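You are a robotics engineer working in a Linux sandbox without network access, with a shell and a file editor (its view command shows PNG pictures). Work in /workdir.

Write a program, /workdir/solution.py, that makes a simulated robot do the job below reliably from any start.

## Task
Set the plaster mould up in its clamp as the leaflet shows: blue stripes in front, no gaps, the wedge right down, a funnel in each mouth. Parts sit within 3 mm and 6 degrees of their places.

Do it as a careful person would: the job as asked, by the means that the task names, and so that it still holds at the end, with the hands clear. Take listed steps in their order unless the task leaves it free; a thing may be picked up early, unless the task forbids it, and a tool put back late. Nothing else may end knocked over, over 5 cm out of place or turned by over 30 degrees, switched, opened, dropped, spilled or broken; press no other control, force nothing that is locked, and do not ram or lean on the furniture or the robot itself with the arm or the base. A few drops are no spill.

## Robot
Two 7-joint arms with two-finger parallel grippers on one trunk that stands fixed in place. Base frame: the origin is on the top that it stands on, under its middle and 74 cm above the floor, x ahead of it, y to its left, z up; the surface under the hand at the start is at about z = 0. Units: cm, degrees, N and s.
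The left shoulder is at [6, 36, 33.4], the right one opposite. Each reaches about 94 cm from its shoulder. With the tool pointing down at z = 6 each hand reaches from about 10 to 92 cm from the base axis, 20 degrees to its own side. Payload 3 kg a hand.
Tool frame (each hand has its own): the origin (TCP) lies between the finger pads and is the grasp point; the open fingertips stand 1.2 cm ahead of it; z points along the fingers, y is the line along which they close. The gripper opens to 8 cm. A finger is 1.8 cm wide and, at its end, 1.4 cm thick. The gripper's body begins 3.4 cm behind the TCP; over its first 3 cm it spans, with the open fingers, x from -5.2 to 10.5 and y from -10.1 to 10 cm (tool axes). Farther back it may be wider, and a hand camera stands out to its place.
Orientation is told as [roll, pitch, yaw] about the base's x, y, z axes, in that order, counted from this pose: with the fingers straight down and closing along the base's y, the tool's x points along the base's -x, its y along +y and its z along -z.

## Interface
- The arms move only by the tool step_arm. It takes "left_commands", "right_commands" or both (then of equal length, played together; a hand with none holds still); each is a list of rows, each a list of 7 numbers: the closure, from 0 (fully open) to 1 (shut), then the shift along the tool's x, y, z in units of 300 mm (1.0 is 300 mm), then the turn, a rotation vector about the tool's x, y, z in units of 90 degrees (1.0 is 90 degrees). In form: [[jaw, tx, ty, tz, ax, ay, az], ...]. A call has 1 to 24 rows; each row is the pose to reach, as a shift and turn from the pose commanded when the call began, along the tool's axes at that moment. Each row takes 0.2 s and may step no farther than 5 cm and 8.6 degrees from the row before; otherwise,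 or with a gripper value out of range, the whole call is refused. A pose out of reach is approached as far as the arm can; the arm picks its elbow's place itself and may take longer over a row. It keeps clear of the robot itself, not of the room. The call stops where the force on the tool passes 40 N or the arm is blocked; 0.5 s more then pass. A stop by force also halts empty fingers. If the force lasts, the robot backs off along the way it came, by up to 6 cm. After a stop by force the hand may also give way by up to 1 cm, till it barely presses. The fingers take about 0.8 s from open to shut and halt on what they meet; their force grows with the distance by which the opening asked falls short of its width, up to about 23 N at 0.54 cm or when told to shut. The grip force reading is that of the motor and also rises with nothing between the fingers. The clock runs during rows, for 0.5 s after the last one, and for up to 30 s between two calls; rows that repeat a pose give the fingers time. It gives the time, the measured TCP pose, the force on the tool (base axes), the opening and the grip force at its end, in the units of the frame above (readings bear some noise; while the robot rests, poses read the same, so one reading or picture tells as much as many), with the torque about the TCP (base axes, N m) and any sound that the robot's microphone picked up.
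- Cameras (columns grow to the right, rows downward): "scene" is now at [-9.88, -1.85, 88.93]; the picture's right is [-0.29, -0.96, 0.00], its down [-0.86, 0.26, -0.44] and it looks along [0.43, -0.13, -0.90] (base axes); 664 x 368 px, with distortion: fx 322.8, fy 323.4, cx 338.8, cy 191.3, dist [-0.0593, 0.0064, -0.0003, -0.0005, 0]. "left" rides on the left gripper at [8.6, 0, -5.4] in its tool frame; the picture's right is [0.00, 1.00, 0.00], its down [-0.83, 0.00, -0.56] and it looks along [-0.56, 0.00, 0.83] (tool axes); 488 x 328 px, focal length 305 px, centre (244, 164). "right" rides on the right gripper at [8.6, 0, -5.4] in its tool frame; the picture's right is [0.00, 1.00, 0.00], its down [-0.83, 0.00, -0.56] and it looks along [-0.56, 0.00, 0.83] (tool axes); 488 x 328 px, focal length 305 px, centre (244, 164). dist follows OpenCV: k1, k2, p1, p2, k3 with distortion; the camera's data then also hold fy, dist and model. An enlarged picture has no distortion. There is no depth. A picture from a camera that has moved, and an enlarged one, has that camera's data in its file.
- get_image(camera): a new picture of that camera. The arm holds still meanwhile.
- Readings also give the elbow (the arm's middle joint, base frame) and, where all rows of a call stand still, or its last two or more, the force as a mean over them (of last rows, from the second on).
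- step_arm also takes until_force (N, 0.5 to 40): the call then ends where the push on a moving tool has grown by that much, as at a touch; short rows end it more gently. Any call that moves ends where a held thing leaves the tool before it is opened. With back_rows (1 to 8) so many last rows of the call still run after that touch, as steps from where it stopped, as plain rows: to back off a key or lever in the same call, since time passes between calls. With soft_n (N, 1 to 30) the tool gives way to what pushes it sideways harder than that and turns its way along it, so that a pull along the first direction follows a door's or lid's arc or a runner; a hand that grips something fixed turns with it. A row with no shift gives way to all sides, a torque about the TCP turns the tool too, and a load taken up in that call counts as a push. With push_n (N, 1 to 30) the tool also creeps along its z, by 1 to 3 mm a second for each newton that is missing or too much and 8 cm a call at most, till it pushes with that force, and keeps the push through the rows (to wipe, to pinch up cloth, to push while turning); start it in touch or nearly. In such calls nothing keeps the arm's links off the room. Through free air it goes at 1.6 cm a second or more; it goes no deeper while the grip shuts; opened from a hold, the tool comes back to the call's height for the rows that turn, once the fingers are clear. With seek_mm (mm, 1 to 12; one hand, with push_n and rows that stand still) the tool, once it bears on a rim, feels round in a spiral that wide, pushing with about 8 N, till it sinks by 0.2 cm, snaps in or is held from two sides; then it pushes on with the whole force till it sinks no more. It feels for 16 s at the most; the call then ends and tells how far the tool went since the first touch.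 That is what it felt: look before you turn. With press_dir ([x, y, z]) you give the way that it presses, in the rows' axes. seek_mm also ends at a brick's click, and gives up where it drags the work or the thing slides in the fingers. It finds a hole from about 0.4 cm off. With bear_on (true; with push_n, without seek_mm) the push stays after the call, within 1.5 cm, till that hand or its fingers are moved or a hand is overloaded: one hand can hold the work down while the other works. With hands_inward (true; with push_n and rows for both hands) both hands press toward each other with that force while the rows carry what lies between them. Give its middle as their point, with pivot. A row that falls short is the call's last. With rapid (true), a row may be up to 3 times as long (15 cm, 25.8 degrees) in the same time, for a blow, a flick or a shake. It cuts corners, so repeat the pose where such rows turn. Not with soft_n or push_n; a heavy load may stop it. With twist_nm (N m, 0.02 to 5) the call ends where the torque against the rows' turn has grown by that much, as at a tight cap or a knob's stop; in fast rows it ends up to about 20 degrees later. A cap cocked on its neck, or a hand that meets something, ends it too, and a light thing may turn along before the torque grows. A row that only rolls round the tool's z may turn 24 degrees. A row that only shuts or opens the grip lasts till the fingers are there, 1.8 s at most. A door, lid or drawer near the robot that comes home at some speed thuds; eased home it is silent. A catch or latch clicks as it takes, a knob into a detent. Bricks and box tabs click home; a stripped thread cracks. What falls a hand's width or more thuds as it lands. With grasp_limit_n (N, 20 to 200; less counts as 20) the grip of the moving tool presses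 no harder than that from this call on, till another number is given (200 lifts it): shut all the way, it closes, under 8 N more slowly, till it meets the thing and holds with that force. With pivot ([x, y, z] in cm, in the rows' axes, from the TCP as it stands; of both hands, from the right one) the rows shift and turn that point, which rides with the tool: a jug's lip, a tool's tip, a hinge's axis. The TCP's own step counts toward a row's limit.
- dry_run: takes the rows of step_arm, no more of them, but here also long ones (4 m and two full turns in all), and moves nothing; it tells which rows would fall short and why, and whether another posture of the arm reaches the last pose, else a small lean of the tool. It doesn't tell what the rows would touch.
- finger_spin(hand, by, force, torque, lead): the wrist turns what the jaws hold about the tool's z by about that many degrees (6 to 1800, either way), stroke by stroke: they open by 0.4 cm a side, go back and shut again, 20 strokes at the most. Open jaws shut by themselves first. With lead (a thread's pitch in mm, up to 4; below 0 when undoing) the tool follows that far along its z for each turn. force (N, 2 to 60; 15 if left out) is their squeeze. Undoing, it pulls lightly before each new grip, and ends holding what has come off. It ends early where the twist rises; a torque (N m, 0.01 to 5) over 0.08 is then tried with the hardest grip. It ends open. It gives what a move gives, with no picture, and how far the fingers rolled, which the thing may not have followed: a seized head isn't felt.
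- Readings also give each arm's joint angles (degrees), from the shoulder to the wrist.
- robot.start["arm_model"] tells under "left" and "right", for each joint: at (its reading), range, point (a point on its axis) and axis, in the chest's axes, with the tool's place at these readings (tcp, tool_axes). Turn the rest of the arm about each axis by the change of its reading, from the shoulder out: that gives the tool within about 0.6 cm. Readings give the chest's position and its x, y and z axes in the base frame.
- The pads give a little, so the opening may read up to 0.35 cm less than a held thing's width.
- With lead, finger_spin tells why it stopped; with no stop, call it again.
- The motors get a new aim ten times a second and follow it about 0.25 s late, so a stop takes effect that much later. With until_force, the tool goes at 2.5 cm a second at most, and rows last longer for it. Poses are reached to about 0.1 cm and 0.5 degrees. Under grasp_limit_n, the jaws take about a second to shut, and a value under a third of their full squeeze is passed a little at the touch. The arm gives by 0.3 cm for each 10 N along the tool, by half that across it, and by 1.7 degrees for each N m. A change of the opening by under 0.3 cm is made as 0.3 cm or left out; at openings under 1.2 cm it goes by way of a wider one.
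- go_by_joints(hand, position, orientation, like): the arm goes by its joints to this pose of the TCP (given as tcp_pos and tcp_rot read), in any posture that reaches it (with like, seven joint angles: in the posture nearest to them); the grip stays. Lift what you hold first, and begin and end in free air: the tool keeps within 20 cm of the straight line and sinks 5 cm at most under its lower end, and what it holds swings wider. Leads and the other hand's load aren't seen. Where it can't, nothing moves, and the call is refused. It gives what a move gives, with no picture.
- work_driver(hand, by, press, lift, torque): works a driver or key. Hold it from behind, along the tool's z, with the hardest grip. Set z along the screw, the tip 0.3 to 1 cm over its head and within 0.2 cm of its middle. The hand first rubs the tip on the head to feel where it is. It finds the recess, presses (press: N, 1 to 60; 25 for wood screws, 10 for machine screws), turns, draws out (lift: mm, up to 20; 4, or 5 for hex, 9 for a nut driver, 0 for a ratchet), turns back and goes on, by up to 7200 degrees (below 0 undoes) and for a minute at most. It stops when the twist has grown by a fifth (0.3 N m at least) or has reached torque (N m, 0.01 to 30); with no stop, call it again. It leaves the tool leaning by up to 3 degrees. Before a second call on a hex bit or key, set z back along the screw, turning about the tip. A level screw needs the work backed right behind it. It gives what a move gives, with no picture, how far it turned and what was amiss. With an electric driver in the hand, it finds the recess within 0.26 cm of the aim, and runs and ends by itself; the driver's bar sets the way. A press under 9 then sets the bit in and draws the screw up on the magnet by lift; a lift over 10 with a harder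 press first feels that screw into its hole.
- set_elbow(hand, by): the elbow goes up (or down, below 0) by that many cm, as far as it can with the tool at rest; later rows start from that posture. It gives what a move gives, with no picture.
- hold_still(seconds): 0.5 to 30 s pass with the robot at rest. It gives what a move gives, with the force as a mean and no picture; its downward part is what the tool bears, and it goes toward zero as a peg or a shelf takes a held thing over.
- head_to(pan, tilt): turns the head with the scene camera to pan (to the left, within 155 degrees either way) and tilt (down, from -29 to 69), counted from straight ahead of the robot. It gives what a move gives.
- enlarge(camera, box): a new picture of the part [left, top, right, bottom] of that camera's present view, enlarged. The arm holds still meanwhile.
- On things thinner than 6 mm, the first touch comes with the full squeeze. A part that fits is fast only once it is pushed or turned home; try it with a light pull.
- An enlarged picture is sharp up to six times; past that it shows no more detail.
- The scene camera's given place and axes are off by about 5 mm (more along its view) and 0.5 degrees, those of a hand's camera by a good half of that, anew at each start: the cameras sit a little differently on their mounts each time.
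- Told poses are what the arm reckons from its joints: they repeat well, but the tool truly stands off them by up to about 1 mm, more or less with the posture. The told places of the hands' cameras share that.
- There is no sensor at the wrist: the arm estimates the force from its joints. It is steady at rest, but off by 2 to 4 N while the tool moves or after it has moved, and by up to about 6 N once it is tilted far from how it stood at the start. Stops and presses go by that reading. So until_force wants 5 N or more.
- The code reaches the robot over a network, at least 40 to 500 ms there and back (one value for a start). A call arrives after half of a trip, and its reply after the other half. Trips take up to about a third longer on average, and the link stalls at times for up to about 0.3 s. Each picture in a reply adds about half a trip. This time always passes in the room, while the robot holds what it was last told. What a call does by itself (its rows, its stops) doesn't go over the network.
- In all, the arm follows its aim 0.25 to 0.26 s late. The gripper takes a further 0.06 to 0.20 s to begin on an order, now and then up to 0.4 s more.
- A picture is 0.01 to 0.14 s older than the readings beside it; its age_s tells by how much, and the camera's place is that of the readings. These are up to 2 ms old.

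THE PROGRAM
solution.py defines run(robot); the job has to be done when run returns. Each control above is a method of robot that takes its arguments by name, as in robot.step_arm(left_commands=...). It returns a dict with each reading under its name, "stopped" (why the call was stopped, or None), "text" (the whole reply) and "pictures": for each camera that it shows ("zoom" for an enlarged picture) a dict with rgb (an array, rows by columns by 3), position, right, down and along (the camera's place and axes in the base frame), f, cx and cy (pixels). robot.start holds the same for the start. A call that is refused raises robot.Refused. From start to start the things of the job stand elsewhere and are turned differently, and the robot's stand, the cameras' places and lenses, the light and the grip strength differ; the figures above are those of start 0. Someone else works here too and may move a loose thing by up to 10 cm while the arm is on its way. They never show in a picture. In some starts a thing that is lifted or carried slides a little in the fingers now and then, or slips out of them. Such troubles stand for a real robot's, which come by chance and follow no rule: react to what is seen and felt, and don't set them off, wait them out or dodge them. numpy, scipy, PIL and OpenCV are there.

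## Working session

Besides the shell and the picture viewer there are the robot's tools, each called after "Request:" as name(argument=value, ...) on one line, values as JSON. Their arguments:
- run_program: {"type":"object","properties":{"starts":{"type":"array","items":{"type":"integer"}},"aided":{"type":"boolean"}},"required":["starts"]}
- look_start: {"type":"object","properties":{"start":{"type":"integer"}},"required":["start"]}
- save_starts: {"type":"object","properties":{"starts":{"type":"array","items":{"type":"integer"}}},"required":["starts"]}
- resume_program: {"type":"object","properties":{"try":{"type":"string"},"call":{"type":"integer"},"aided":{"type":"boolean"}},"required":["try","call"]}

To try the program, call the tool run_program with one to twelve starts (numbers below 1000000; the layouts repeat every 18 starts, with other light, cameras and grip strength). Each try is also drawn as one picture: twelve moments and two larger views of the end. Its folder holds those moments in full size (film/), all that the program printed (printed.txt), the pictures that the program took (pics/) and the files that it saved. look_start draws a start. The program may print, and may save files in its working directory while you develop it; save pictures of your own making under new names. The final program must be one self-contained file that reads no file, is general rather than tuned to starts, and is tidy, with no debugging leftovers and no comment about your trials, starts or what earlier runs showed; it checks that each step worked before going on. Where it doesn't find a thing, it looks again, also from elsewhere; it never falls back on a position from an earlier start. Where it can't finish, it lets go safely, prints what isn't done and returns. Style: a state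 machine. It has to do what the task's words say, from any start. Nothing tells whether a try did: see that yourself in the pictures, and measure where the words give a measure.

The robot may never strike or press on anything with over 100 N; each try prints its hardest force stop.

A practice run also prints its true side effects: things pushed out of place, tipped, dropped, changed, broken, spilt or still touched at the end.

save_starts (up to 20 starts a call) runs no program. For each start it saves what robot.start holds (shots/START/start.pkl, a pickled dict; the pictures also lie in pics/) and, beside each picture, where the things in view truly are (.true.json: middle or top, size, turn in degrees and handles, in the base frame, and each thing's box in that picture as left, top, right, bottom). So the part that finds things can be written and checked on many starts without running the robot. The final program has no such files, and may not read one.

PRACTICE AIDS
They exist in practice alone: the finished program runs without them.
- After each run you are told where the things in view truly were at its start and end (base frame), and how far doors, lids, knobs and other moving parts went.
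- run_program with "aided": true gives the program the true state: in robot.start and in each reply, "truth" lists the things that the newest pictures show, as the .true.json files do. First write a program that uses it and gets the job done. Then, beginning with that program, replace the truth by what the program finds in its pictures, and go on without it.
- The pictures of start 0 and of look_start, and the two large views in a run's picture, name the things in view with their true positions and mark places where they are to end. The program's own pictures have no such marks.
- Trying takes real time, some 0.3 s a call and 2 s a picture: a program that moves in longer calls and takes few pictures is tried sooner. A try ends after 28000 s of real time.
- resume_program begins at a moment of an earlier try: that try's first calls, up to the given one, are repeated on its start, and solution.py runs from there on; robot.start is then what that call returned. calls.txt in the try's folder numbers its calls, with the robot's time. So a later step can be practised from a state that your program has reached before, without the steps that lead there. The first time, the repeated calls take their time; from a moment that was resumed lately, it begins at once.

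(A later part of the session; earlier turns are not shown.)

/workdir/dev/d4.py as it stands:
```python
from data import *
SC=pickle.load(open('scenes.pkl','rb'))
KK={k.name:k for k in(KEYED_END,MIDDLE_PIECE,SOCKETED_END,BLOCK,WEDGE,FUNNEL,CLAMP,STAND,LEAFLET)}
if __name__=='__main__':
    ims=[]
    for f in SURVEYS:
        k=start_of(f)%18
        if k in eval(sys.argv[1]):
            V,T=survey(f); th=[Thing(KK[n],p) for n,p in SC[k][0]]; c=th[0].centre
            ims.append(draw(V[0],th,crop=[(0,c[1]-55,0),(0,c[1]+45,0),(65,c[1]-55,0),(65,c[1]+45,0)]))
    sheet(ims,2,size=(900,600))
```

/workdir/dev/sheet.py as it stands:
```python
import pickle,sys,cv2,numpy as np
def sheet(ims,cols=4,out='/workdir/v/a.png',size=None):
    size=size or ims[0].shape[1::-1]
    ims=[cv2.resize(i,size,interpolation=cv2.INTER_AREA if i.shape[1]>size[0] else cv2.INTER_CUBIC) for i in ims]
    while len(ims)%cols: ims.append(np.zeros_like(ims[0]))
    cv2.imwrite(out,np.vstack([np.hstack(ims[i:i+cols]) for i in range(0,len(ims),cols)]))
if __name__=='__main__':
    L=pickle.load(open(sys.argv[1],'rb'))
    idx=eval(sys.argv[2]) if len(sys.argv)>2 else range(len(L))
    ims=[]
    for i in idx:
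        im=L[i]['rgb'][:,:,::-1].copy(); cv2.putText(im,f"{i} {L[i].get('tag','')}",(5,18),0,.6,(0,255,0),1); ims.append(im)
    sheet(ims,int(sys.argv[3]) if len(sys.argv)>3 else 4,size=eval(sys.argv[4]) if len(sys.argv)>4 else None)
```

```bash
cd /workdir; cat src/65_bench.py src/70_job.py; cat dev/debug.py dev/build.py dev/show.py
```

```text
# ---------------------------------------------------------------- the leaflet's steps and what stands on the table

@dataclass(eq=False)
class Step:
    """A part's place in the clamp, how far to the right of it the part comes down, and heights to let it go at with costs."""
    kind: Kind
    place: np.ndarray
    lead: float = 0.8
    drops: tuple = ((0.0, 0.0),)


MOULD = 2 * END + 3 * MIDDLE
STEPS = [
    Step(KEYED_END, frame((END / 2, 0, FLOOR))),
    *(Step(MIDDLE_PIECE, frame((END + (i + 0.5) * MIDDLE, 0, FLOOR))) for i in range(3)),
    Step(SOCKETED_END, frame((MOULD - END / 2, 0, FLOOR))),
    Step(BLOCK, frame((MOULD + PAD / 2, 0, FLOOR))),
    Step(WEDGE, frame((MOULD + PAD, 0, FLOOR)), lead=0.3, drops=((1.2, 0.0), (2.5, 0.5), (4.0, 1.0))),
    *(Step(FUNNEL, frame((END + i * MIDDLE, 0, FLOOR + HEIGHT - FUNNEL_SPOUT[-1][1])), lead=0.0) for i in range(4)),
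]
# The ways up in which a part may be put aside to be taken anew, with their costs.
RESTS = {**{kind: ((EZ, 0), (EX, 12), (-EX, 12)) for kind in MOULD_KINDS}, BLOCK: ((EZ, 0), (EX, 12)),
         WEDGE: ((-WEDGE_SLANT, 0), (EX, 0)), FUNNEL: ((FUNNEL_SIDE, 0), ((1, 0, -0.25), 12))}
CLUTTER = Thing(plain_kind("unknown things", "", [brick(-5, 75, -150, 150, 0, 11.5)], spacing=50), frame())


def family(kind):
    """The two mould ends cannot be told apart from afar."""
    return KEYED_END if kind in ENDS else kind


class Bench:
    """What is known to stand on the table."""

    def __init__(self, rig):
        self.body = [Thing(MAST, frame()), *(Thing(ARM_BASE, frame((*hand.chain.shoulder[:2], 0))) for hand in rig.hands)]
        self.clamp, self.props, self.loose, self.done, self.surveyed = None, [], [], [], False

    def placed(self, step):
        return Thing(step.kind, self.clamp.pose @ step.place)

    def assembly(self):
        return [self.clamp, *map(self.placed, self.done)] if self.clamp else []

    def things(self, but=None):
        return [thing for thing in self.body + self.assembly() + self.props + self.loose if thing is not but]

    def steps_left(self):
        return [step for step in STEPS if step not in self.done]

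    def missing(self):
        needed = Counter(family(step.kind) for step in self.steps_left())
        return list((needed - Counter(family(thing.kind) for thing in self.loose)).elements())

    def area(self):
        return np.array([TABLE[0], self.clamp.centre[1] + np.array([-55, 55])])

    def planner(self, hand, but=None, other_angles=ASIDE):
        """A planner that keeps off the table, the wall, the neighbouring workplaces and all things but one."""
        limits = [(-5, 150, -150, 150, -5, 0)]
        if self.clamp:
            x, y, _ = self.clamp.centre
            limits += [(x + 33, 150, -150, 150, 0, 150), (-5, 150, y + 60, 200, 0, 20), (-5, 150, -200, y - 60, 0, 20)]
        return Planner(hand, other_angles, self.things(but) + [CLUTTER] * (not self.surveyed), Boxes.spanning(*limits))

    def take_stock(self, views):
        """Forget what the pictures no longer show, and find in them what is missing."""
        for things in (self.props, self.loose):
            things[:] = [thing for thing in things if agreement(thing, views, self.things(but=thing)) > 0.5]
        for things, kinds in ((self.props, [LEAFLET]), (self.loose, self.missing()), (self.props, [STAND])):
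            wanted = [kind for kind in kinds if all(prop.kind is not kind for prop in self.props)]
            things += discover(views, wanted, self.area(), self.things())

    def refine(self, views, but):
        """Correct the places of the things that close pictures show well."""
        for thing in self.props + self.loose:
            cover = self.things(but=thing)
            if thing is not but and thing.kind is not LEAFLET and any(view.shows(thing.centre) for view in views):
                better = fit(thing, views, cover)
                if agreement(better, views, cover, enough=1.0) > 0.7:
                    thing.pose = better.pose

    def align_assembly(self, views):
        """Correct the clamp's place, with all that is in it, to how the pictures show it."""
        cover = self.body + self.props + self.loose
        self.clamp.pose = alignment(self.assembly(), views, cover, NUDGED, (0.4, 0.25, 0.15), self.clamp.pose[:3, :3]) @ self.clamp.pose

    def free_rests(self, thing, hand, count=5):
        """Poses, with costs, in which the hand could put the thing aside on the table."""
        x, y, _ = self.clamp.centre
        spots = np.stack(np.meshgrid(np.arange(12, x + 8, 2), np.arange(y - 32, y + 33, 2), [0.0]), -1).reshape(-1, 3)
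        room = Boxes.joined(other.boxes for other in self.things(but=thing)).gap_to_points(spots + EZ)
        reach = np.linalg.norm(spots[:, :2] - hand.chain.shoulder[:2], axis=1)
        costs = np.maximum(0, 12 - room) / 2 + np.maximum(0, np.abs(reach - 52) - 14) / 3 + np.maximum(0, 22 - spots[:, 0]) / 3
        chosen = []
        for i in np.argsort(costs):
            if room[i] > thing.kind.shape.radius + 0.5 and all(np.linalg.norm(spots[i] - spots[j]) > 8 for j in chosen):
                chosen.append(i)
        return [(frame(spots[i], turn(EZ, yaw)) @ resting(thing.kind, up), costs[i] + cost)
                for i in chosen[:count] for yaw in range(0, 360, 45) for up, cost in RESTS[thing.kind]]

    def to_place(self, hand, thing, step, held=None):
        """A transfer of the thing into the clamp, or None; held is the grasp if the hand has the thing already."""
        goals = [(raised(self.placed(step).pose, height), cost) for height, cost in step.drops]
        transfer = self.planner(hand, but=thing).transfer(thing, goals, step.lead * self.clamp.pose[:3, 0], held)
        return transfer and replace(transfer, final=True)

    def to_rest(self, hand, thing, held=None):
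        """Transfers that put the thing aside in different ways, the easiest first."""
        planner, rests = self.planner(hand, but=thing), self.free_rests(thing, hand)
        while rests and (plan := planner.transfer(thing, rests, np.zeros(3), held)):
            yield plan
            rests = [(pose, cost) for pose, cost in rests if distance(pose, plan.goal) > 7 or all(
                angle_between(pose @ symmetry, plan.goal) > 60 for symmetry in symmetries(thing.kind))]

    def plan(self, hands, things, step):
        """The next transfer for the step: one of the things into the clamp, or else a part aside so that this can follow."""
        def direct():
            return cheapest(self.to_place(hand, thing, step) for thing in things for hand in hands)

        def helps(move):
            now, move.thing.pose = move.thing.pose, move.goal
            helpful = direct() is not None
            move.thing.pose = now
            return helpful

        def hinders(other):
            self.loose.remove(other)
            freed = direct() or not asides and any(next(self.to_rest(hand, thing), None) for thing in things for hand in hands)
            self.loose.append(other)
            return freed

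        def moves(thing):
            return sorted((move for hand in hands for move in itertools.islice(self.to_rest(hand, thing), 4)), key=lambda m: m.cost)

        if found := direct():
            return found
        asides = [move for thing in things for move in moves(thing)]
        if found := next(filter(helps, asides), None):
            return found
        sites = np.array([thing.centre for thing in (*things, self.placed(step))])
        for other in [other for other in self.loose if other not in things and other.boxes.gap_to_points(sites).min() < 13]:
            if hinders(other) and (clearings := [move for move in moves(other) if distance(move.goal, other.pose) > 8]):
                return next(filter(helps, clearings), clearings[0])
        return cheapest(asides)
# ---------------------------------------------------------------- the job as a state machine

MOST_TROUBLES, MOST_MOVES = 14, 40
CALIBRATION_SIGHTS = ((0, 85, 42), (100, 60, 27), (180, 55, 28), (260, 60, 27))
SEARCHES = (((-10, 24), (-10, 0), (-10, -24)), ((-22, -36), (0, -30), (-22, 0), (0, 30), (-22, 36)))


def sights_near(bearing, elevation, reach):
    return [(bearing + b, min(90, elevation + e), reach + r, abs(b) / 20 + e / 10 + r / 6)
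            for b in (0, -20, 20, -40, 40) for e in (0, 10, 20) for r in (0, 6)]


class Job:
    """Each state is a method that does its part, checks it and returns the next state."""

    def __init__(self, robot):
        self.rig = Rig(robot)
        self.bench = Bench(self.rig)
        self.step = self.move = None
        self.holding, self.examined, self.fresh_views = False, set(), []
        self.troubles = self.moves = 0

    def run(self):
        state = self.survey
        while state:
            try:
                state = state()
            except Trouble as trouble:
                print(f"Trouble: {trouble}.")
                self.troubles += 1
                state = self.recover if self.troubles <= MOST_TROUBLES else self.give_up

    # ---- getting about and looking

    def swing(self, hand, posture):
        """Take the hand, with what it holds, to the posture on a free way."""
        boxes, held = hand_boxes(hand.width), self.move.thing if self.holding and hand is self.move.hand else None
        if held:
            boxes = Boxes.joined([boxes, held.kind.boxes.at(inverse(self.move.grasp))])
        if np.abs(hand.angles - posture).max() > 1:
            stops = self.bench.planner(hand, held, hand.other.angles).route(posture, boxes)
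            if stops is None:
                raise Trouble(f"there is no free way for the {hand.side} arm")
            for stop in stops:
                hand.swing(stop)

    def park(self, hand):
        if distance(hand.pose, hand.chain.tool_pose(ASIDE)) > 3:
            self.swing(hand, ASIDE)

    def view_of(self, hand, target, sights):
        """A picture of the target from the best of the sights that the hand can get to, or None."""
        self.park(hand.other)
        for posture in self.bench.planner(hand).viewpoints(target, sights)[:3]:
            with suppress(Trouble):
                self.swing(hand, posture)
                return hand.look()
        return None

    def calibrate(self, hand):
        """Learn how the hand's camera sits, from pictures of the clamp on all sides."""
        if hand.eye.calibrated:
            return
        bench, clamp = self.bench, self.bench.clamp
        views = list(filter(None, (self.view_of(hand, clamp.centre, sights_near(*sight)) for sight in CALIBRATION_SIGHTS)))
        cover = bench.body + bench.props + bench.loose
        if views and not bench.done:
            clamp.pose = settle_on(clamp, views[0], cover)[1].pose
        clamp.pose = alignment(bench.assembly(), views, cover, LEVEL, (1.0, 0.8, 0.6, 0.4, 0.3, 0.15), eye=hand.eye) @ clamp.pose
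        if len(views) < 2 or agreement(clamp, views, bench.things(but=clamp)) < 0.5:
            hand.eye.mount = np.zeros(6)
            raise Trouble(f"the {hand.side} camera does not make out the clamp")
        hand.eye.calibrated = True

    def handier(self, point):
        """Both hands, first the one for which the point lies at the easier distance."""
        return sorted(self.rig.hands, key=lambda hand: abs(np.linalg.norm(point[:2] - hand.chain.shoulder[:2]) - 42))

    def find_clamp(self):
        for pan in self.rig.robot.start["head pan, tilt"][0] + np.array([0, -35, 35]):
            overview = self.rig.overview(pan)
            for self.bench.clamp in discover([overview], [CLAMP], TABLE, self.bench.things()):
                self.bench.props = discover([overview], [LEAFLET], self.bench.area(), self.bench.things())
                return overview
        raise Trouble("the clamp is not to be seen")

    # ---- states

    def survey(self):
        """Find the clamp and all loose things, from the head and then from above with the hands."""
        bench, self.bench.surveyed = self.bench, False
        for hand in self.rig.hands:
            self.swing(hand, LOOKOUT)
        overview = self.rig.overview(angle_about(EZ, EX, bench.clamp.centre + 10 * EX)) if bench.clamp else self.find_clamp()
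        views, self.fresh_views = [overview, *self.fresh_views], []
        for offsets in SEARCHES:
            for x, y in offsets:
                target = bench.clamp.centre * (1, 1, 0) + (x, y, 2)
                hand = self.handier(target)[0]
                self.calibrate(hand)
                views += filter(None, [self.view_of(hand, target, [(b, e, 42, (90 - e) / 10) for b in range(0, 360, 45) for e in (75, 88)])])
            if not overview.eye.calibrated:
                fit(bench.clamp, [overview], bench.body, FIXED, (1.6, 1.2, 0.8, 0.5, 0.3, 0.15), eye=overview.eye)
                overview.eye.calibrated = True
            bench.take_stock(views)
            if not bench.missing():
                break
        bench.surveyed = True
        return self.choose

    def choose(self):
        """Plan the next transfer; a thing is examined before it is taken."""
        bench = self.bench
        if not bench.steps_left():
            return self.inspect
        self.step = step = bench.steps_left()[0]
        things = [thing for thing in bench.loose if thing.kind is step.kind or (
            family(thing.kind) is family(step.kind) and thing not in self.examined)]
        if not things:
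            raise Trouble(f"no {step.kind.name} is to be seen")
        self.move = bench.plan(self.rig.hands, things, step)
        if self.move is None:
            raise Trouble(f"there is no way to take the {step.kind.name}")
        return self.approach if self.move.thing in self.examined else self.examine

    def examine(self):
        """Look at the thing from close by until its place and its way round are certain."""
        thing, bench, views, bearings = self.move.thing, self.bench, [], []
        for hand in (self.move.hand,) * 4 + (self.move.hand.other,) * 2:
            self.calibrate(hand)
            cover = bench.things(but=thing)
            view = self.view_of(hand, thing.centre, close_sights(thing, cover, views))
            if view is None:
                continue
            views.append(view)
            self.fresh_views = views
            if len(views) == 1:
                thing.pose = relocate(thing, view, cover).pose
            found, margin = identify(fit(thing, views, cover, ANY_WAY), views, cover)
            if agreement(found, views, cover) < 0.55:
                bench.loose.remove(thing)
                raise Trouble(f"the {thing.kind.name} is not where it was seen")
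            thing.kind, thing.pose = found.kind, settled(found)
            if len(views) > 1 and margin > 3.5:
                bench.refine(views, but=thing)
                self.examined.add(thing)
                self.fresh_views = []
                return self.choose
        raise Trouble(f"the pictures do not show which way round the {thing.kind.name} is")

    def approach(self):
        """Bring the open jaws round the thing, looking on the way whether it is still there."""
        move, hand, thing = self.move, self.move.hand, self.move.thing
        self.moves += 1
        if self.moves > MOST_MOVES:
            return self.give_up
        self.calibrate(hand)
        self.park(hand.other)
        self.swing(hand, move.above_thing)
        hand.set_jaws(move.opening)
        self.examined.discard(thing)
        for height, limit in ((HOVER, 1.0), (0.0, 0.5)):
            if not hand.reach(raised(thing.pose @ move.grasp, height)):
                raise Trouble(f"the hand met something on its way to the {thing.kind.name}")
            view, cover = hand.look(), self.bench.things(but=thing)
            found = fit(thing, [view], cover, LEVEL if thing.kind is not FUNNEL else UNTURNED, (0.6, 0.4, 0.2))
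            if agreement(found, [view], cover, enough=0.2) < 0.45 or mismatch(found, thing) > limit:
                self.fresh_views = [view]
                raise Trouble(f"the {thing.kind.name} has been moved")
            thing.pose = found.pose
        hand.reach(thing.pose @ move.grasp)
        return self.grip

    def grip(self):
        move, hand = self.move, self.move.hand
        hand.set_jaws(0)
        if abs(hand.width - move.width) > 0.6:
            raise Trouble(f"the jaws did not close on the {move.thing.kind.name}")
        self.holding = True
        if not hand.reach(raised(hand.pose, 2.5), force=15):
            self.holding = False
            raise Trouble(f"the {move.thing.kind.name} does not come free")
        hand.glide(raised(hand.pose, HOVER - 2.5))
        return self.carry

    def check_hold(self):
        """See how the thing now sits in the jaws; returns the picture."""
        move, hand, thing = self.move, self.move.hand, self.move.thing
        view = hand.look()
        if abs(hand.width - move.width) > 0.7:
            raise Trouble(f"the {thing.kind.name} slipped from the jaws")
        thing.pose = hand.pose @ inverse(move.grasp)
        thing.pose = held_pose(thing, view, hand.pose)
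        move.grasp = inverse(thing.pose) @ hand.pose
        return view

    def carry(self):
        self.check_hold()
        self.swing(self.move.hand, self.move.above_goal)
        return self.lower if self.move.final else self.put_aside

    def put_aside(self):
        move, hand = self.move, self.move.hand
        self.check_hold()
        hand.reach(raised(move.goal @ move.grasp, 1.5))
        hand.reach(raised(move.goal @ move.grasp, -0.5), speed=1.0)
        move.thing.pose = move.goal
        self.let_go()
        return self.examine

    def lower(self):
        """Bring the part down into the clamp, aiming anew from two heights."""
        move, hand, bench, step = self.move, self.move.hand, self.bench, self.step
        in_clamp = inverse(bench.clamp.pose) @ move.goal
        for height in (2.3, 0.0):
            view = self.check_hold()
            bench.align_assembly([view])
            move.goal = bench.clamp.pose @ in_clamp
            beside = shifted(move.goal @ move.grasp, step.lead * bench.clamp.pose[:3, 0])
            if not hand.reach(raised(beside, hand.pose[2, 3] - beside[2, 3])) or height and not hand.reach(raised(beside, height)):
                raise Trouble(f"the {step.kind.name} met something on its way down")
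        if step.kind is WEDGE:
            hand.reach(shifted(move.goal @ move.grasp, 0.1 * bench.clamp.pose[:3, 0]), speed=1.0)
            return self.release
        hand.reach(raised(beside, -0.3), speed=0.8)
        if hand.pose[2, 3] > beside[2, 3] + 0.3:
            raise Trouble(f"the {step.kind.name} does not go down into its place")
        return self.slide if step.lead else self.release

    def slide(self):
        """Push the part to the left until it bears on its neighbour."""
        hand, left = self.move.hand, -self.bench.clamp.pose[:3, 0]
        hand.ease()
        hand.reach(shifted(hand.pose, (self.step.lead + 0.6) * left), speed=0.4, force=12)
        hand.ease()
        return self.release

    def let_go(self):
        self.move.hand.set_jaws(self.move.opening)
        self.holding = False
        self.move.hand.glide(raised(self.move.hand.pose, HOVER))

    def release(self):
        self.move.thing.pose = self.move.goal
        self.let_go()
        return self.press if self.step.kind is WEDGE else self.verify

    def press(self):
        """Push the wedge right down with the shut fingers."""
        hand, bench, wedge = self.move.hand, self.bench, self.move.thing
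        top = bench.placed(self.step).pose @ frame((1.4, 0, 10.4 + 1.2))
        poses = [top @ frame(rotation=turn(EZ, yaw) @ TOOL_DOWN) for yaw in (0, 180)]
        planner = bench.planner(hand, but=wedge)
        (_, posture), pose = min(((planner.above(pose), pose) for pose in poses), key=lambda pair: pair[0][0])
        if posture is None:
            raise Trouble("the top of the wedge is out of reach")
        self.swing(hand, posture)
        hand.set_jaws(0)
        hand.reach(raised(pose, -1.0), speed=1.5, force=10)
        hand.push(25)
        hand.glide(raised(pose, HOVER))
        hand.set_jaws(FULLY_OPEN)
        return self.verify

    def verify(self):
        """Measure where the part has come to sit."""
        bench, thing, step = self.bench, self.move.thing, self.step
        view = self.move.hand.look()
        bench.align_assembly([view])
        found = fit(bench.placed(step), [view], bench.things(but=thing), ANY_WAY)
        if not in_place(found, bench.placed(step)) or agreement(found, [view], bench.things(but=thing)) < 0.4:
            thing.pose = found.pose
            raise Trouble(f"the {step.kind.name} does not sit in its place")
        bench.loose.remove(thing)
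        bench.done.append(step)
        return self.choose

    def inspect(self):
        return self.finish

    def recover(self):
        """Get the hand clear, with what it may still hold, and start again from a survey."""
        return self.give_up

    def finish(self):
        for hand in self.rig.hands:
            self.park(hand)

    def give_up(self):
        print("Not done:", ", ".join(step.kind.name for step in self.bench.steps_left()))


def run(robot):
    Job(robot).run()
import time as _t, pickle as _p, traceback as _tb
np.set_printoptions(precision=2,suppress=True,linewidth=200)
_F=open('log.txt','w'); _N=[0,0]; _J=[None]; _VIEWS=[]; _TR=[None]
def L(*a): print(*a,file=_F,flush=True)
_print=print
def print(*a,**k):
    _print(*a,**k)
    if 'file' not in k: _print('!!',*a,file=_F,flush=True)
_call=Rig.call
def call(self,c,**a):
    _N[0]+=1
    try: r=_call(self,c,**a)
    except Trouble as e: L('  REFUSED',_N[0],e); raise
    if r.get('truth'): _TR[0]=r['truth']
    if c in('step_arm','go_by_joints'):
        h=a.get('hand') or ('left' if 'left_commands' in a else 'right'); o={k:v for k,v in a.items() if k in('until_force','push_n','soft_n')}
        d='' if c!='step_arm' else np.array(a[h+'_commands'][-1][1:4])*30
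        dq=np.abs(np.array(a['like'])-r[h+'_joint angles']).max().round() if 'like' in a else ''
        L(f"  #{_N[0]} t{r['clock']:.0f} {c[:4]} {h[0]} {d}{dq} {o or ''} p{r[h+'_tcp_pos']} r{r[h+'_tcp_rot']} F{r[h+'_force']} w{r[h+'_gripper_width']} {r['stopped'] or ''}", r['text'][:300].replace('\n','|') if r['stopped'] and _N[1]<0 else '')
    return r
Rig.call=call
_look=Hand.look
def look(self):
    v=_look(self); v.n=_N[0]; _VIEWS.append(v); v.truth=_TR[0]; L(f"  #{_N[0]} look F{self.reading('force')} p{self.reading('tcp_pos')}"); return v
Hand.look=look
def rel(t):
    b=_J[0].bench; T=inverse(b.clamp.pose)@t.pose
    return f"{t.kind.name[:6]}{T[:3,3]}{Rotation.from_matrix(T[:3,:3]).as_euler('xyz',degrees=True).round(1)}"
def vs_truth(t):
    c=[x for x in _TR[0] or [] if np.linalg.norm(t.centre-x['centre'])<3]
    if not c: return ''
    x=min(c,key=lambda x:np.linalg.norm(t.centre-x['centre'])); e=t.centre+(0.15*t.pose[:3,0] if t.kind in(KEYED_END,MIDDLE_PIECE) else 0)-x['centre']
    return f" ERR{e} dyaw{(heading(t.pose)-x['yaw']+180)%360-180:.1f} {x['name'][:6]} tilt{x['tilt']}"
def _wrap(name):
    f=getattr(Job,name)
    def g(self,*a):
        _J[0]=self; t0=_t.time()
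        if name not in('check_hold','calibrate'): L(f'== {name} #{_N[0]}')
        g0=self.move.grasp if self.move else None; c0=self.bench.clamp.pose if self.bench.clamp else None
        was=a[0].eye.calibrated if name=='calibrate' else False
        try: r=f(self,*a)
        finally:
            for v in _VIEWS:
                if not hasattr(v,'things'): v.things=[(t.kind.name,t.pose) for t in self.bench.things()[3:]]; v.state=name; v.mount=v.eye.mount
        m=self.move
        if name=='calibrate' and not was: L('  mount',a[0].side,a[0].eye.mount,'clamp',self.bench.clamp.pose[:3,3],round(heading(self.bench.clamp.pose),2))
        if name=='survey':
            for t in self.bench.props+self.bench.loose: L('  ',rel(t))
        if name=='choose' and m: L(f"  {_t.time()-t0:.0f}s step{STEPS.index(self.step)} {m.hand.side} {rel(m.thing)} final={m.final} cost{m.cost:.1f} grasp{m.grasp[:3,3]} z{m.grasp[:3,2]} x{m.grasp[:3,0]}")
        if name in('examine','approach'): L('  ',rel(m.thing),vs_truth(m.thing))
        if name=='check_hold': d=g0@frame(); d=inverse(m.grasp)@g0; L('   hold d',d[:3,3],rotation_vector(d[:3,:3]).round(1),vs_truth(m.thing))
        if name in('lower','verify'): L('   clamp',self.bench.clamp.pose[:3,3],round(heading(self.bench.clamp.pose),2))
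        return r
    setattr(Job,name,g)
for _n in 'survey choose examine approach grip carry put_aside lower slide release press verify inspect recover finish give_up check_hold calibrate'.split(): _wrap(_n)
def _logged(name,fmt):
    f=globals()[name]
    def g(*a,**k):
        r=f(*a,**k); s=fmt(a,r)
        if s: L('   ',name,s)
        return r
    globals()[name]=g
import sys as _s
_logged('identify',lambda a,r:f'{r[0].kind.name} margin {r[1]:.1f}')
_logged('agreement',lambda a,r:f'{a[0].kind.name} {r:.2f}' if _s._getframe(2).f_code.co_name in('examine','approach','verify','calibrate','inspect') else '')
_logged('in_place',lambda a,r:f'{rel(a[0])} {mismatch(*a):.2f} {vs_truth(a[0])}')
_run=run
def run(robot):
    t0=_t.time()
    try: _run(robot)
    except Exception: print(_tb.format_exc()[-900:])
    finally:
        _p.dump([dict(n=v.n,jpg=cv2.imencode('.jpg',v.image[:,:,::-1].clip(0,255),[1,95])[1],told=v.told,focal=v.focal,middle=v.middle,size=v.size,balls=v.robot_balls,mount=getattr(v,'mount',v.eye.mount),table=v.eye.table,things=getattr(v,'things',[]),state=getattr(v,'state',''),truth=v.truth) for v in _VIEWS],open('views.pkl','wb'))
        j=_J[0]; _print(f'calls {_N[0]} done {len(j.bench.done)} troubles {j.troubles} moves {j.moves} real {_t.time()-t0:.0f}s')
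"""build.py [extra.py]: solution.py = src/*.py (+ extra, which overrides run)"""
import glob,sys
parts=[open(f).read().strip('\n') for f in sorted(glob.glob('/workdir/src/*.py'))]
lib='\n\n\n'.join(parts)+'\n'
open('/workdir/dev/k.py','w').write(lib)
if len(sys.argv)>1 and sys.argv[1]=='lib': sys.exit()
open('/workdir/solution.py','w').write(lib+''.join('\n\n'+open(f).read() for f in sys.argv[1:]))
"""show.py RUN n1,n2,.. [cols] [raw]"""
from data import *
KK={k.name:k for k in(KEYED_END,MIDDLE_PIECE,SOCKETED_END,BLOCK,WEDGE,FUNNEL,CLAMP,STAND,LEAFLET)}
def load(run):
    d=glob.glob(f'/workdir/runs/{run}*')[0]; out={}
    for r in pickle.load(open(d+'/views.pkl','rb')):
        v=View.__new__(View); v.eye=Eye(r['mount'],r['table'],True); v.robot_balls=r['balls']; v.told=r['told']; v.focal=r['focal']; v.middle=r['middle']; v.size=r['size']
        v.image=cv2.imdecode(r['jpg'],1)[:,:,::-1].astype(np.float32).copy(); v.things=[Thing(KK[n],p) for n,p in r['things']]; v.state=r['state']; v.truth=r['truth']; v.n=r['n']; out[r['n']]=v
    return out
if __name__=='__main__':
    V=load(sys.argv[1]); ims=[]
    for n in eval(sys.argv[2]+','):
        v=V[n]; im=draw(v,[] if len(sys.argv)>4 else v.things); cv2.putText(im,f'{n} {v.state}',(5,18),0,.6,(0,255,255),1); ims.append(im)
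    sheet(ims,int(sys.argv[3]) if len(sys.argv)>3 else min(3,len(ims)))
```

```bash
cd /workdir; ls runs; cat runs/012_start10/log.txt | cut -c1-220 | sed -n '95,260p'
```

```text
002_start1
003_start10
004_start10
006_start10
007_start1
007_start16
008_start4
009_start0
009_start4
010_start19
010_start20
010_start21
010_start23
010_start24
010_start25
010_start26
010_start27
010_start29
010_start31
010_start32
010_start34
011_start10
012_start10
  #86 look F[-2.6 -1.6 -1.2] p[39.52  3.45 16.67]
    in_place keyed [1.59 0.06 1.42][-0.   0.6  0.2] 0.30  ERR[-0.05  0.11  0.31] dyaw0.3 keyed  tilt0
    agreement keyed mould end 1.00
   clamp [39.5   5.77  0.08] -89.88
== choose #86
  1s step1 right middle[-14.92  -9.77  -0.01][  0.3  -0.  130.6] final=True cost1.0 grasp[0.  0.  5.7] z[-0.09  0.   -1.  ] x[ 1.    0.   -0.09]
== examine #86
  #87 t156 go_b r 1.0  p[29.39, 17.13, 15.79] r[0.1, -1.8, 85.8] F[-0.6, 0.0, -0.4] w7.59  
  #89 look F[-0.4 -0.1 -0.4] p[29.42 17.12 15.78]
    identify middle mould piece margin 4.0
    agreement middle mould piece 0.99
  #90 t161 go_b r 3.0  p[33.26, 20.3, 16.14] r[0.1, -1.9, 175.5] F[-1.0, -0.9, 0.8] w7.59  
  #92 look F[-2.1 -1.2 -0.1] p[33.23 20.26 16.12]
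    identify middle mould piece margin 8.0
    agreement middle mould piece 0.96
   middle[-14.92  -9.78   0.17][ -0.2   0.1 -49.1]  ERR[-0.03  0.17  0.18] dyaw1.0 middle tilt0
== choose #92
  1s step1 right middle[-14.92  -9.78   0.17][ -0.2   0.1 -49.1] final=True cost1.2 grasp[0.  0.  5.7] z[-0.09  0.   -1.  ] x[ 1.    0.   -0.09]
== approach #92
  #93 t168 go_b r 1.0  p[29.69, 20.64, 14.86] r[0.1, -5.0, 40.8] F[-1.4, 0.8, -0.9] w7.59  
  #94 t169 step r [0 0 0]  p[29.69, 20.64, 14.88] r[0.1, -5.0, 40.9] F[-1.4, 0.8, -0.9] w7.59  
  #95 t170 step r [-0.01  0.03  0.  ] {'until_force': 8} p[29.69, 20.64, 14.87] r[0.1, -5.0, 40.9] F[-1.5, 0.7, -0.9] w7.59  
  #97 look F[-1.5  0.8 -1. ] p[29.69 20.64 14.87]
    agreement middle mould piece 0.97
  #98 t176 step r [ 0.82 -0.08  8.95] {'until_force': 8} p[29.68, 20.63, 5.88] r[-0.3, -5.3, 40.9] F[-0.5, -0.5, 2.0] w7.59  
  #100 look F[-0.5 -0.5  2. ] p[29.69 20.61  5.89]
    agreement middle mould piece 0.99
  #101 t178 step r [ 0.05 -0.02  0.01] {'until_force': 8} p[29.69, 20.62, 5.89] r[0.1, -5.0, 40.4] F[-0.3, -1.2, 0.5] w7.59  
   middle[-14.82  -9.8    0.17][ -0.2   0.1 -49.5]  ERR[-0.05  0.07  0.18] dyaw0.6 middle tilt0
== grip #101
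  #102 t180 step r [0 0 0]  p[29.71, 20.61, 5.88] r[0.1, -4.9, 40.4] F[-1.1, -1.4, -0.3] w5.61  
  #103 t182 step r [-0.21  0.   -2.49] {'until_force': 15} p[29.66, 20.53, 8.39] r[0.1, -5.0, 40.4] F[-0.3, -0.2, -1.5] w5.61  
  #104 t183 step r [-0.57  0.01 -6.48]  p[29.67, 20.52, 14.84] r[0.0, -4.9, 40.4] F[-0.5, -0.2, -2.0] w5.61  
== carry #104
  #106 look F[-0.5 -0.4 -2. ] p[29.68 20.55 14.88]
   hold d [ 0.06  0.08 -0.1 ] [ 0.2  0.  -0.4]  ERR[-0.13  0.06  0.27] dyaw-0.2 middle tilt0
  #107 t186 go_b r 1.0  p[29.62, 20.52, 21.8] r[0.0, -4.9, 40.4] F[-1.2, 0.0, -2.6] w5.61  
  #108 t188 go_b r 2.0  p[39.5, -0.12, 16.01] r[-0.2, -4.8, 89.8] F[-1.4, 1.2, 0.1] w5.61  
== lower #108
  #110 look F[-0.9  0.6 -1.8] p[39.49 -0.12 15.97]
   hold d [-0.1  -0.06  0.03] [-0.1 -0.  -0.1]  ERR[-0.01  0.05  0.24] dyaw0.8 middle tilt0
  #111 t191 step r [ 0.01 -0.05 -0.  ] {'until_force': 8} p[39.48, -0.12, 16.03] r[-0.1, -4.8, 89.4] F[-1.9, 1.0, -3.0] w5.61  
  #112 t194 step r [ 0.58 -0.05  6.81] {'until_force': 8} p[39.6, -0.13, 9.1] r[0.3, -4.8, 89.3] F[-1.7, -0.2, -1.2] w5.61  
  #114 look F[-1.1  0.2 -2. ] p[39.59 -0.12  9.18]
   hold d [ 0.02  0.01 -0.02] [0.  0.1 0. ]  ERR[-0.03  0.03  0.27] dyaw-0.1 middle tilt0
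  #115 t197 step r [-0.02  0.08  0.  ] {'until_force': 8} p[39.47, -0.11, 9.12] r[-0.2, -4.8, 90.0] F[-1.5, -1.3, -2.6] w5.61  
  #116 t200 step r [ 0.2  -0.03  2.48] {'until_force': 8} p[39.53, -0.06, 7.02] r[-0.1, -4.8, 89.4] F[-1.7, -1.5, 1.2] w5.61 stopped in row 16 (right hand): the force on the tool changed by as much as was asked; the comm
   clamp [39.5   5.78  0.11] -89.88
== slide #116
  #118 t205 step r [-1.39  0.02  0.12] {'until_force': 12} p[39.5, 0.54, 7.1] r[-0.1, -4.8, 89.5] F[-1.6, -3.1, -1.6] w5.61 stopped in row 15 (right hand): the force on the tool changed by as much as was asked; the comma
== release #119
  #120 t208 step r [0 0 0]  p[39.51, 0.54, 7.1] r[0.4, -4.8, 89.4] F[-0.7, 0.2, 1.1] w7.59  
  #121 t210 step r [-0.75  0.06 -8.97]  p[39.5, 0.51, 16.13] r[0.2, -4.9, 89.3] F[-0.7, -0.2, 0.1] w7.59  
== verify #121
  #123 look F[-0.7 -0.2 -0.1] p[39.49  0.52 16.09]
    in_place middle[ 5.22 -0.02  1.36][ 0.1  0.6 -0.1] 0.28  ERR[-0.02  0.07  0.3 ] dyaw-0.0 middle tilt0
    agreement middle mould piece 0.95
   clamp [39.51  5.77  0.12] -89.92
== choose #123
  0s step2 left middle[30.85  7.5  -0.23][  -0.1   -0.2 -109.8] final=True cost1.2 grasp[0.  0.  5.7] z[-0.09  0.   -1.  ] x[-1.    0.    0.09]
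== examine #123
  #124 t214 go_b r 1.0  p[40.98, -42.22, 58.96] r[-1.9, -5.0, 10.2] F[-1.0, 0.1, 0.0] w7.59  
  #125 t217 go_b l 2.0  p[59.24, 13.32, 41.23] r[1.1, -9.3, -38.4] F[2.6, -1.3, -0.2] w7.99  
  #126 t218 go_b l 1.0  p[44.52, -19.6, 14.82] r[0.2, -14.0, -64.7] F[2.6, 0.6, 1.7] w7.99  
  #128 look F[2.8 0.5 2. ] p[ 44.53 -19.58  14.81]
    identify middle mould piece margin 4.0
    agreement middle mould piece 0.95
  #129 t224 go_b l 1.0  p[50.18, -23.61, 15.78] r[0.2, -1.9, -155.3] F[4.6, -0.7, 1.4] w7.99  
  #131 look F[ 4.2 -1.6  1.1] p[ 50.18 -23.62  15.72]
    identify middle mould piece margin 8.0
    agreement middle mould piece 0.94
   middle[30.97  7.43 -0.32][  -0.1   -0.1 -110.4]  ERR[ 0.04  0.06 -0.09] dyaw-0.3 middle tilt0
== choose #131
  0s step2 left middle[30.97  7.43 -0.32][  -0.1   -0.1 -110.4] final=True cost0.9 grasp[0.  0.  5.7] z[-0.09  0.   -1.  ] x[-1.    0.    0.09]
== approach #131
  #132 t228 go_b l 1.0  p[46.95, -25.17, 14.6] r[0.0, 5.1, 159.6] F[1.9, -0.8, -1.1] w7.99  
  #133 t229 step l [0 0 0]  p[46.96, -25.21, 14.65] r[0.1, 5.2, 159.6] F[2.0, -0.4, -0.9] w7.59  
  #134 t230 step l [ 0.01 -0.03  0.04] {'until_force': 8} p[46.92, -25.18, 14.54] r[0.1, 5.1, 159.6] F[1.8, -0.6, -0.6] w7.59  
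  #136 look F[ 1.7 -0.5 -0.7] p[ 46.93 -25.19  14.56]
    agreement middle mould piece 0.98
  #137 t236 step l [-0.77  0.01  8.91] {'until_force': 8} p[47.03, -25.18, 5.67] r[0.1, 5.1, 159.6] F[2.2, -0.8, 1.2] w7.59  
  #139 look F[ 2.4 -0.6  1.2] p[ 47.02 -25.17   5.64]
    agreement middle mould piece 0.98
  #140 t238 step l [-0.06  0.08  0.02] {'until_force': 8} p[46.9, -25.26, 5.64] r[-0.1, 4.8, 160.0] F[2.4, -0.9, 0.8] w7.59  
   middle[31.01  7.38 -0.32][  -0.1   -0.1 -110.5]  ERR[-0.    0.03 -0.09] dyaw-0.4 middle tilt0
== grip #140
  #141 t240 step l [0 0 0]  p[46.91, -25.26, 5.65] r[-0.1, 4.8, 160.0] F[2.6, -1.4, 0.9] w5.61  
  #142 t242 step l [ 0.21 -0.   -2.49] {'until_force': 15} p[46.97, -25.24, 8.1] r[-0.1, 4.8, 160.0] F[3.1, -0.7, -2.0] w5.61  
  #143 t243 step l [ 0.54 -0.01 -6.48]  p[46.98, -25.2, 14.57] r[-0.1, 4.7, 160.0] F[1.1, -0.2, -2.4] w5.61  
== carry #143
  #145 look F[ 1.2 -0.4 -2.1] p[ 46.97 -25.22  14.57]
   hold d [ 0.01 -0.05 -0.02] [-0.1  0.2  0.3]  ERR[ 0.06  0.07 -0.01] dyaw-0.3 middle tilt0
  #146 t248 go_b l 1.0  p[39.53, -4.26, 16.04] r[0.2, 4.9, -90.1] F[2.2, -2.0, -1.2] w5.61  
== lower #146
  #148 look F[ 1.8 -1.9 -1. ] p[39.53 -4.27 16.04]
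   hold d [ 0.21  0.07 -0.03] [ 0.  -0.2 -0.1]  ERR[0.06 0.19 0.01] dyaw-0.2 middle tilt0
  #149 t250 step l [-0.29 -0.04 -0.03] {'until_force': 8} p[39.52, -4.56, 16.05] r[0.2, 4.9, -89.7] F[2.5, -1.8, -1.6] w5.61  
  #150 t254 step l [-0.59 -0.05  6.84] {'until_force': 8} p[39.46, -4.62, 9.17] r[0.2, 4.9, -90.2] F[4.1, -1.1, -2.3] w5.61  
  #152 look F[ 4.  -1.  -2.1] p[39.45 -4.62  9.19]
   hold d [-0.03 -0.01  0.03] [ 0.  -0.5  0.1]  ERR[0.07 0.1  0.02] dyaw-0.5 middle tilt0
  #153 t257 step l [0.06 0.05 0.01] {'until_force': 8} p[39.45, -4.62, 9.19] r[0.2, 4.9, -90.2] F[4.6, -1.1, -2.4] w5.61  
  #154 t261 step l [-0.16  0.04  2.62] {'until_force': 8} p[39.52, -4.53, 6.88] r[-0.3, 5.4, -90.3] F[2.5, -0.9, -0.1] w5.61 stopped in row 17 (left hand): the force on the tool changed by as much as was asked; the comma
   clamp [39.6   5.71 -0.04] -90.41
== slide #154
  #156 t266 step l [1.39 0.   0.14] {'until_force': 12} p[39.5, -3.73, 6.88] r[-0.2, 5.2, -90.1] F[2.9, -2.4, -0.2] w5.61 stopped in row 16 (left hand): the force on the tool changed by as much as was asked; the commande
== release #157
  #158 t269 step l [0 0 0]  p[39.51, -3.74, 6.87] r[-0.2, 5.2, -90.1] F[3.1, -1.7, 1.2] w7.59  
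  #159 t271 step l [ 0.82 -0.03 -8.96]  p[39.51, -3.76, 15.85] r[-0.2, 5.2, -90.1] F[3.6, -1.6, -0.5] w7.59  
== verify #159
  #161 look F[ 3.9 -1.6 -0.2] p[39.51 -3.76 15.86]
    in_place middle[ 9.36 -0.04  1.34][-0.3 -1.   0.1] 0.20  ERR[0.   0.18 0.05] dyaw-0.2 middle tilt0
    agreement middle mould piece 0.86
   clamp [39.59  5.71 -0.1 ] -90.34
== choose #161
  0s step3 left middle[33.56 -3.26  0.04][   0.1   -0.1 -166.4] final=True cost1.1 grasp[0.  0.  5.7] z[-0.09  0.   -1.  ] x[-1.    0.    0.09]
== examine #161
  #162 t274 go_b l 3.0  p[37.98, -24.76, 15.79] r[-0.2, -1.8, -121.7] F[3.1, -1.3, 0.5] w7.59  
  #164 look F[ 3.  -1.2  0.5] p[ 37.99 -24.75  15.82]
    identify middle mould piece margin 4.0
    agreement middle mould piece 0.97
  #165 t280 go_b l 4.0  p[41.22, -31.07, 14.72] r[0.1, -14.1, 147.9] F[4.3, -1.5, 0.7] w7.59  
  #167 look F[ 4.5 -1.5  0.4] p[ 41.23 -31.07  14.75]
    identify middle mould piece margin 7.8
    agreement middle mould piece 0.97
   middle[33.73 -3.26 -0.02][   0.1   -0.1 -166.7]  ERR[ 0.    0.05 -0.07] dyaw-0.0 middle tilt0
== choose #167
  0s step3 left middle[33.73 -3.26 -0.02][   0.1   -0.1 -166.7] final=True cost1.2 grasp[0.  0.  5.7] z[-0.09  0.   -1.  ] x[-1.    0.    0.09]
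== approach #167
  #168 t284 go_b l 3.0  p[36.1, -27.99, 14.62] r[0.1, 5.1, 102.9] F[1.8, -1.3, 0.8] w7.59  
  #169 t285 step l [0 0 0]  p[36.1, -28.01, 14.61] r[0.1, 5.1, 103.0] F[1.7, -1.5, 0.5] w7.59  
  #170 t286 step l [-0.   -0.04 -0.02] {'until_force': 8} p[36.22, -27.99, 14.62] r[0.1, 5.1, 103.0] F[2.9, -1.0, 0.5] w7.59  
  #172 look F[ 2.9 -1.2  0.5] p[ 36.21 -27.99  14.62]
    agreement middle mould piece 0.99
  #173 t292 step l [-0.82  0.13  8.95] {'until_force': 8} p[36.14, -28.0, 5.67] r[-0.3, 5.1, 103.0] F[3.8, 1.7, 0.1] w7.59  
  #175 look F[3.  0.8 1.1] p[ 36.06 -27.97   5.67]
    agreement middle mould piece 1.00
  #176 t294 step l [0.01 0.01 0.04] {'until_force': 8} p[36.07, -27.97, 5.67] r[0.2, 4.9, 102.5] F[2.4, 0.7, 0.5] w7.59  
   middle[33.72 -3.34 -0.02][   0.1   -0.1 -166.8]  ERR[-0.08  0.06 -0.07] dyaw-0.1 middle tilt0
== grip #176
  #177 t296 step l [0 0 0]  p[36.09, -27.96, 5.65] r[0.2, 5.0, 102.5] F[2.8, 0.4, 0.4] w5.61  
  #178 t298 step l [ 0.22  0.01 -2.49] {'until_force': 15} p[36.01, -28.02, 8.23] r[0.2, 5.0, 102.6] F[3.3, -1.0, -0.2] w5.58  
  #179 t300 step l [ 0.57  0.02 -6.48]  p[36.05, -27.98, 14.64] r[0.2, 4.9, 102.5] F[2.4, -2.5, -0.8] w5.58  
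== carry #179
  #181 look F[ 2.4 -2.6 -1. ] p[ 36.04 -27.99  14.62]
   hold d [-0.2   0.04  2.55] [0.2 0.1 0.1]  ERR[-0.03  0.03 -0.04] dyaw-0.6 middle tilt0
  #182 t303 go_b l 3.0  p[36.14, -27.94, 21.62] r[0.2, 4.9, 102.5] F[2.8, -1.1, -1.9] w5.58  
  #183 t308 go_b l 1.0  p[39.47, -8.62, 15.88] r[0.3, 5.1, -90.5] F[2.3, -1.0, -0.5] w5.58  
== lower #183
  #185 look F[ 1.8 -1.  -0.4] p[39.47 -8.61 15.83]
   hold d [0.22 0.02 0.  ] [ 0.1 -0.1  0.1]  ERR[ 0.03  0.17 -0.01] dyaw-0.6 middle tilt0
  #186 t310 step l [-0.2   0.   -0.02] {'until_force': 8} p[39.49, -8.8, 15.82] r[0.2, 5.1, -90.0] F[2.1, -1.2, 0.0] w5.58  
  #187 t312 step l [-0.38 -0.03  4.03] {'until_force': 8} p[39.53, -8.8, 11.8] r[0.2, 4.6, -90.0] F[2.5, -1.6, 0.5] w5.58  
  #189 look F[ 2.5 -1.2  0.2] p[39.54 -8.8  11.81]
   hold d [-0.01 -0.05 -0.  ] [-0.1 -0.4  0. ]  ERR[ 0.05  0.11 -0.04] dyaw-0.2 middle tilt0
  #190 t316 step l [ 0.01 -0.02  0.  ] {'until_force': 8} p[39.46, -8.78, 11.75] r[0.6, 5.3, -89.9] F[2.2, -1.4, 0.3] w5.58  
  #191 t320 step l [-0.25  0.04  2.58] {'until_force': 8} p[39.54, -8.81, 9.41] r[0.3, 5.3, -90.1] F[2.4, -0.8, 5.0] w5.58  
   clamp [39.6   5.72 -0.02] -90.17
== slide #191
  #193 t325 step l [1.39 0.   0.13] {'until_force': 12} p[39.56, -7.96, 9.39] r[0.4, 5.0, -90.0] F[2.6, -3.1, 0.5] w5.58 stopped in row 18 (left hand): the force on the tool changed by as much as was asked; the commanded
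== release #194
  #195 t328 step l [0 0 0]  p[39.54, -7.98, 9.4] r[0.3, 5.2, -90.0] F[1.9, -2.5, 0.5] w7.59  
  #196 t330 step l [ 0.82  0.05 -8.96]  p[39.53, -8.02, 18.27] r[0.3, 5.2, -90.0] F[2.8, -0.7, -0.1] w7.59  
== verify #196
  #198 look F[ 2.8 -0.4 -0.2] p[39.53 -8.02 18.22]
    in_place middle[13.51 -0.02  1.35][-0.6 -0.5  0. ] 0.21  ERR[0.06 0.19 0.06] dyaw-0.2 middle tilt0
    agreement middle mould piece 0.98
```

```bash
cd /workdir; cat dev/data.py; cat dev/p1.py; ls dev; ls runs/012_start10; cat runs/012_start10/printed.txt | head
```

```text
import sys,glob,pickle,time; sys.path.insert(0,'/workdir/dev')
from k import *
from sheet import sheet
np.set_printoptions(precision=2,suppress=True,linewidth=170)
KN={'keyed mould end':KEYED_END,'middle mould piece':MIDDLE_PIECE,'socketed mould end':SOCKETED_END,'pressure block':BLOCK,'red wedge':WEDGE,'slip funnel':FUNNEL,'funnel stand':STAND,'leaflet':LEAFLET}
def truth_thing(t):
    k=KN.get(t['name'])
    if k is None: return None
    R=turn(EZ,t['yaw']); c=k.shape.centre.copy()
    if k in(KEYED_END,MIDDLE_PIECE): c[0]+=.15
    if k is LEAFLET: c=np.array([0,9.65,13.25])
    if t['tilt']>5:
        if k is WEDGE: R=R@turn(EY,t['tilt'])
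        else: return None
    return Thing(k,frame(np.array(t['centre'])-R@c,R))
def truths(L):
    d={}
    for p in L:
        for t in p['truth'] or []:
            if not any(n==t['name'] and np.linalg.norm(np.subtract(c,t['centre']))<1 for n,c in d): d[(t['name'],tuple(t['centre']))]=t
    return list(d.values())
D0=pickle.load(open('/workdir/shots/10/start.pkl','rb'))
CH={h:Chain(D0['arm_model'][h],frame(D0['chest position'],np.transpose(D0['chest axes']))) for h in HANDS}
def balls_of(p):
    r=p['read'];out=[]
    for h in HANDS:
        T=frame(r[h+'_tcp_pos'],Rotation.from_euler('xyz',r[h+'_tcp_rot'],degrees=True).as_matrix()@TOOL_DOWN)
        out+=[finger_balls(T,r[h+'_gripper_width']),arm_balls(CH[h],np.array(r[h+'_joint angles']))]
    return np.vstack(out)
def survey(f):
    L=pickle.load(open(f,'rb')); eyes={h:Eye() for h in('scene',)+HANDS}
    return [View(eyes['scene'],L[:10],balls_of(L[0]))]+[View(eyes[p['cam']],[p],balls_of(p)) for p in L[10:]],truths(L)
SURVEYS=sorted(glob.glob('/workdir/runs/009_*/log.pkl')+glob.glob('/workdir/runs/010_*/log.pkl'))
def draw(view,things,scale=1,labels=None,crop=None):
    im=cv2.resize(view.image[:,:,::-1].clip(0,255).astype('uint8'),None,fx=scale,fy=scale,interpolation=cv2.INTER_CUBIC)
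    for i,t in enumerate(things):
        ch=view.outline(t,[o for o in things if o is not t]); ok=edges_found(t,view,ch)
        for u,o in zip(view.project(apply(t.pose,t.kind.shape.points[ch])),ok):
            cv2.circle(im,tuple(int(v) for v in (u*scale-.5)*8),7,(0,255,0) if o>.5 else (255,0,255),-1,cv2.LINE_AA,3)
        if labels and view.shows(t.centre): cv2.putText(im,labels[i],tuple(int(v) for v in view.project(t.centre)*scale),0,.5,(255,255,0),1,cv2.LINE_AA)
    if crop is not None:
        u=(view.project(np.array(crop,float))*scale).astype(int); a=u.min(0).clip(0); b=u.max(0); im=im[a[1]:b[1],a[0]:b[0]]
    return im

FIX=[Thing(MAST,frame())]+[Thing(ARM_BASE,frame((*CH[h].shoulder[:2],0))) for h in HANDS]
def start_of(f): return int(f.split('start')[1].split('/')[0])

PARTS=[KEYED_END]*2+[MIDDLE_PIECE]*3+[BLOCK,WEDGE]+[FUNNEL]*4
import json
def shot_truth(s):
    d={}
    for c in('scene','left','right'):
        for t in json.load(open(f'/workdir/shots/{s}/pics/000_{c}.true.json'))['things']: d[(t['name'],tuple(t['centre']))]=t
    return list(d.values())
from data import *
from d4 import SC,KK
class FH:
    def __init__(s,rig,side): s.rig,s.side,s.chain,s.angles=rig,side,CH[side],ASIDE
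    @property
    def pose(s): return s.chain.tool_pose(s.angles)
    @property
    def other(s): return next(h for h in s.rig.hands if h is not s)
class FR:
    def __init__(s): s.hands=[FH(s,h) for h in HANDS]
def bench(k):
    th=[Thing(KK[n],p) for n,p in SC[k][0]]; rig=FR(); B=Bench(rig); B.clamp=th[0]; B.surveyed=True
    B.props=[t for t in th if t.kind in(LEAFLET,STAND)]
    B.loose=[x for x in map(truth_thing,SC[k][1]) if x and x.kind not in(LEAFLET,STAND)]+[t for t in th if t.kind is FUNNEL and t.pose[2,2]<.9]
    return rig,B
def lean(T): return np.degrees(np.arccos(-T[2,2].clip(-1,1)))
def one(k):
    rig,B=bench(k); line=f'{k:2d} '; t0=time.time()
    for st in STEPS:
        for n in range(4):
            c=[t for t in B.loose if t.kind is st.kind]; ly=[t for t in c if t.pose[2,2]<.9]
            res=B.plan(rig.hands,ly or c,st)
            if not res: line+=f'{st.kind.name[:2]}--NONE{c[0].centre.round().astype(int)} '; t=c[0]; break
            t=res.thing; h=res.hand
            if distance(res.goal,B.placed(st).pose)<7.1 and t.kind is st.kind:
                if res.cost>5 or n: line+=f'{st.kind.name[:2]}{h.side[0].upper()}{res.cost:.1f}/{lean(t.pose@res.grasp):.0f} '
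                break
            line+=f'[{t.kind.name[:2]}{h.side[0].upper()}{res.cost:.1f}/{lean(t.pose@res.grasp):.0f} {t.centre[:2].round().astype(int)}->{res.goal[:2,3].round().astype(int)}]'; t.pose=res.goal
        B.loose.remove(t if t.kind is st.kind else c[0]); B.done.append(st)
    return line+f'{time.time()-t0:.0f}s'
if __name__=='__main__':
    from multiprocessing import Pool
    with Pool(2) as p:
        for r in p.imap(one,eval(sys.argv[1]) if len(sys.argv)>1 else sorted(SC)): print(r,flush=True)
build.py
c1.py
c2.py
c3.py
d1.py
d2.py
d3.py
d4.py
data.py
debug.py
e1.py
e2.py
e3.py
f1.py
f2.py
fitdims.py
i1.py
k.py
m1.py
m2.py
p1.py
p2.py
scenes.pkl
sheet.py
show.py
t1.py
tri.py
xlib.py
calls.txt
film
film.png
log.txt
pics
printed.txt
solution.py
views.pkl
Trouble: the socketed mould end met something on its way down.
Not done: socketed mould end, pressure block, wedge, funnel, funnel, funnel, funnel
[ WARN:0@359.926] global loadsave.cpp:1617 imencodeWithMetadata Unsupported depth image for selected encoder is fallbacked to CV_8U.
calls 226 done 4 troubles 1 moves 5 real 358s
```

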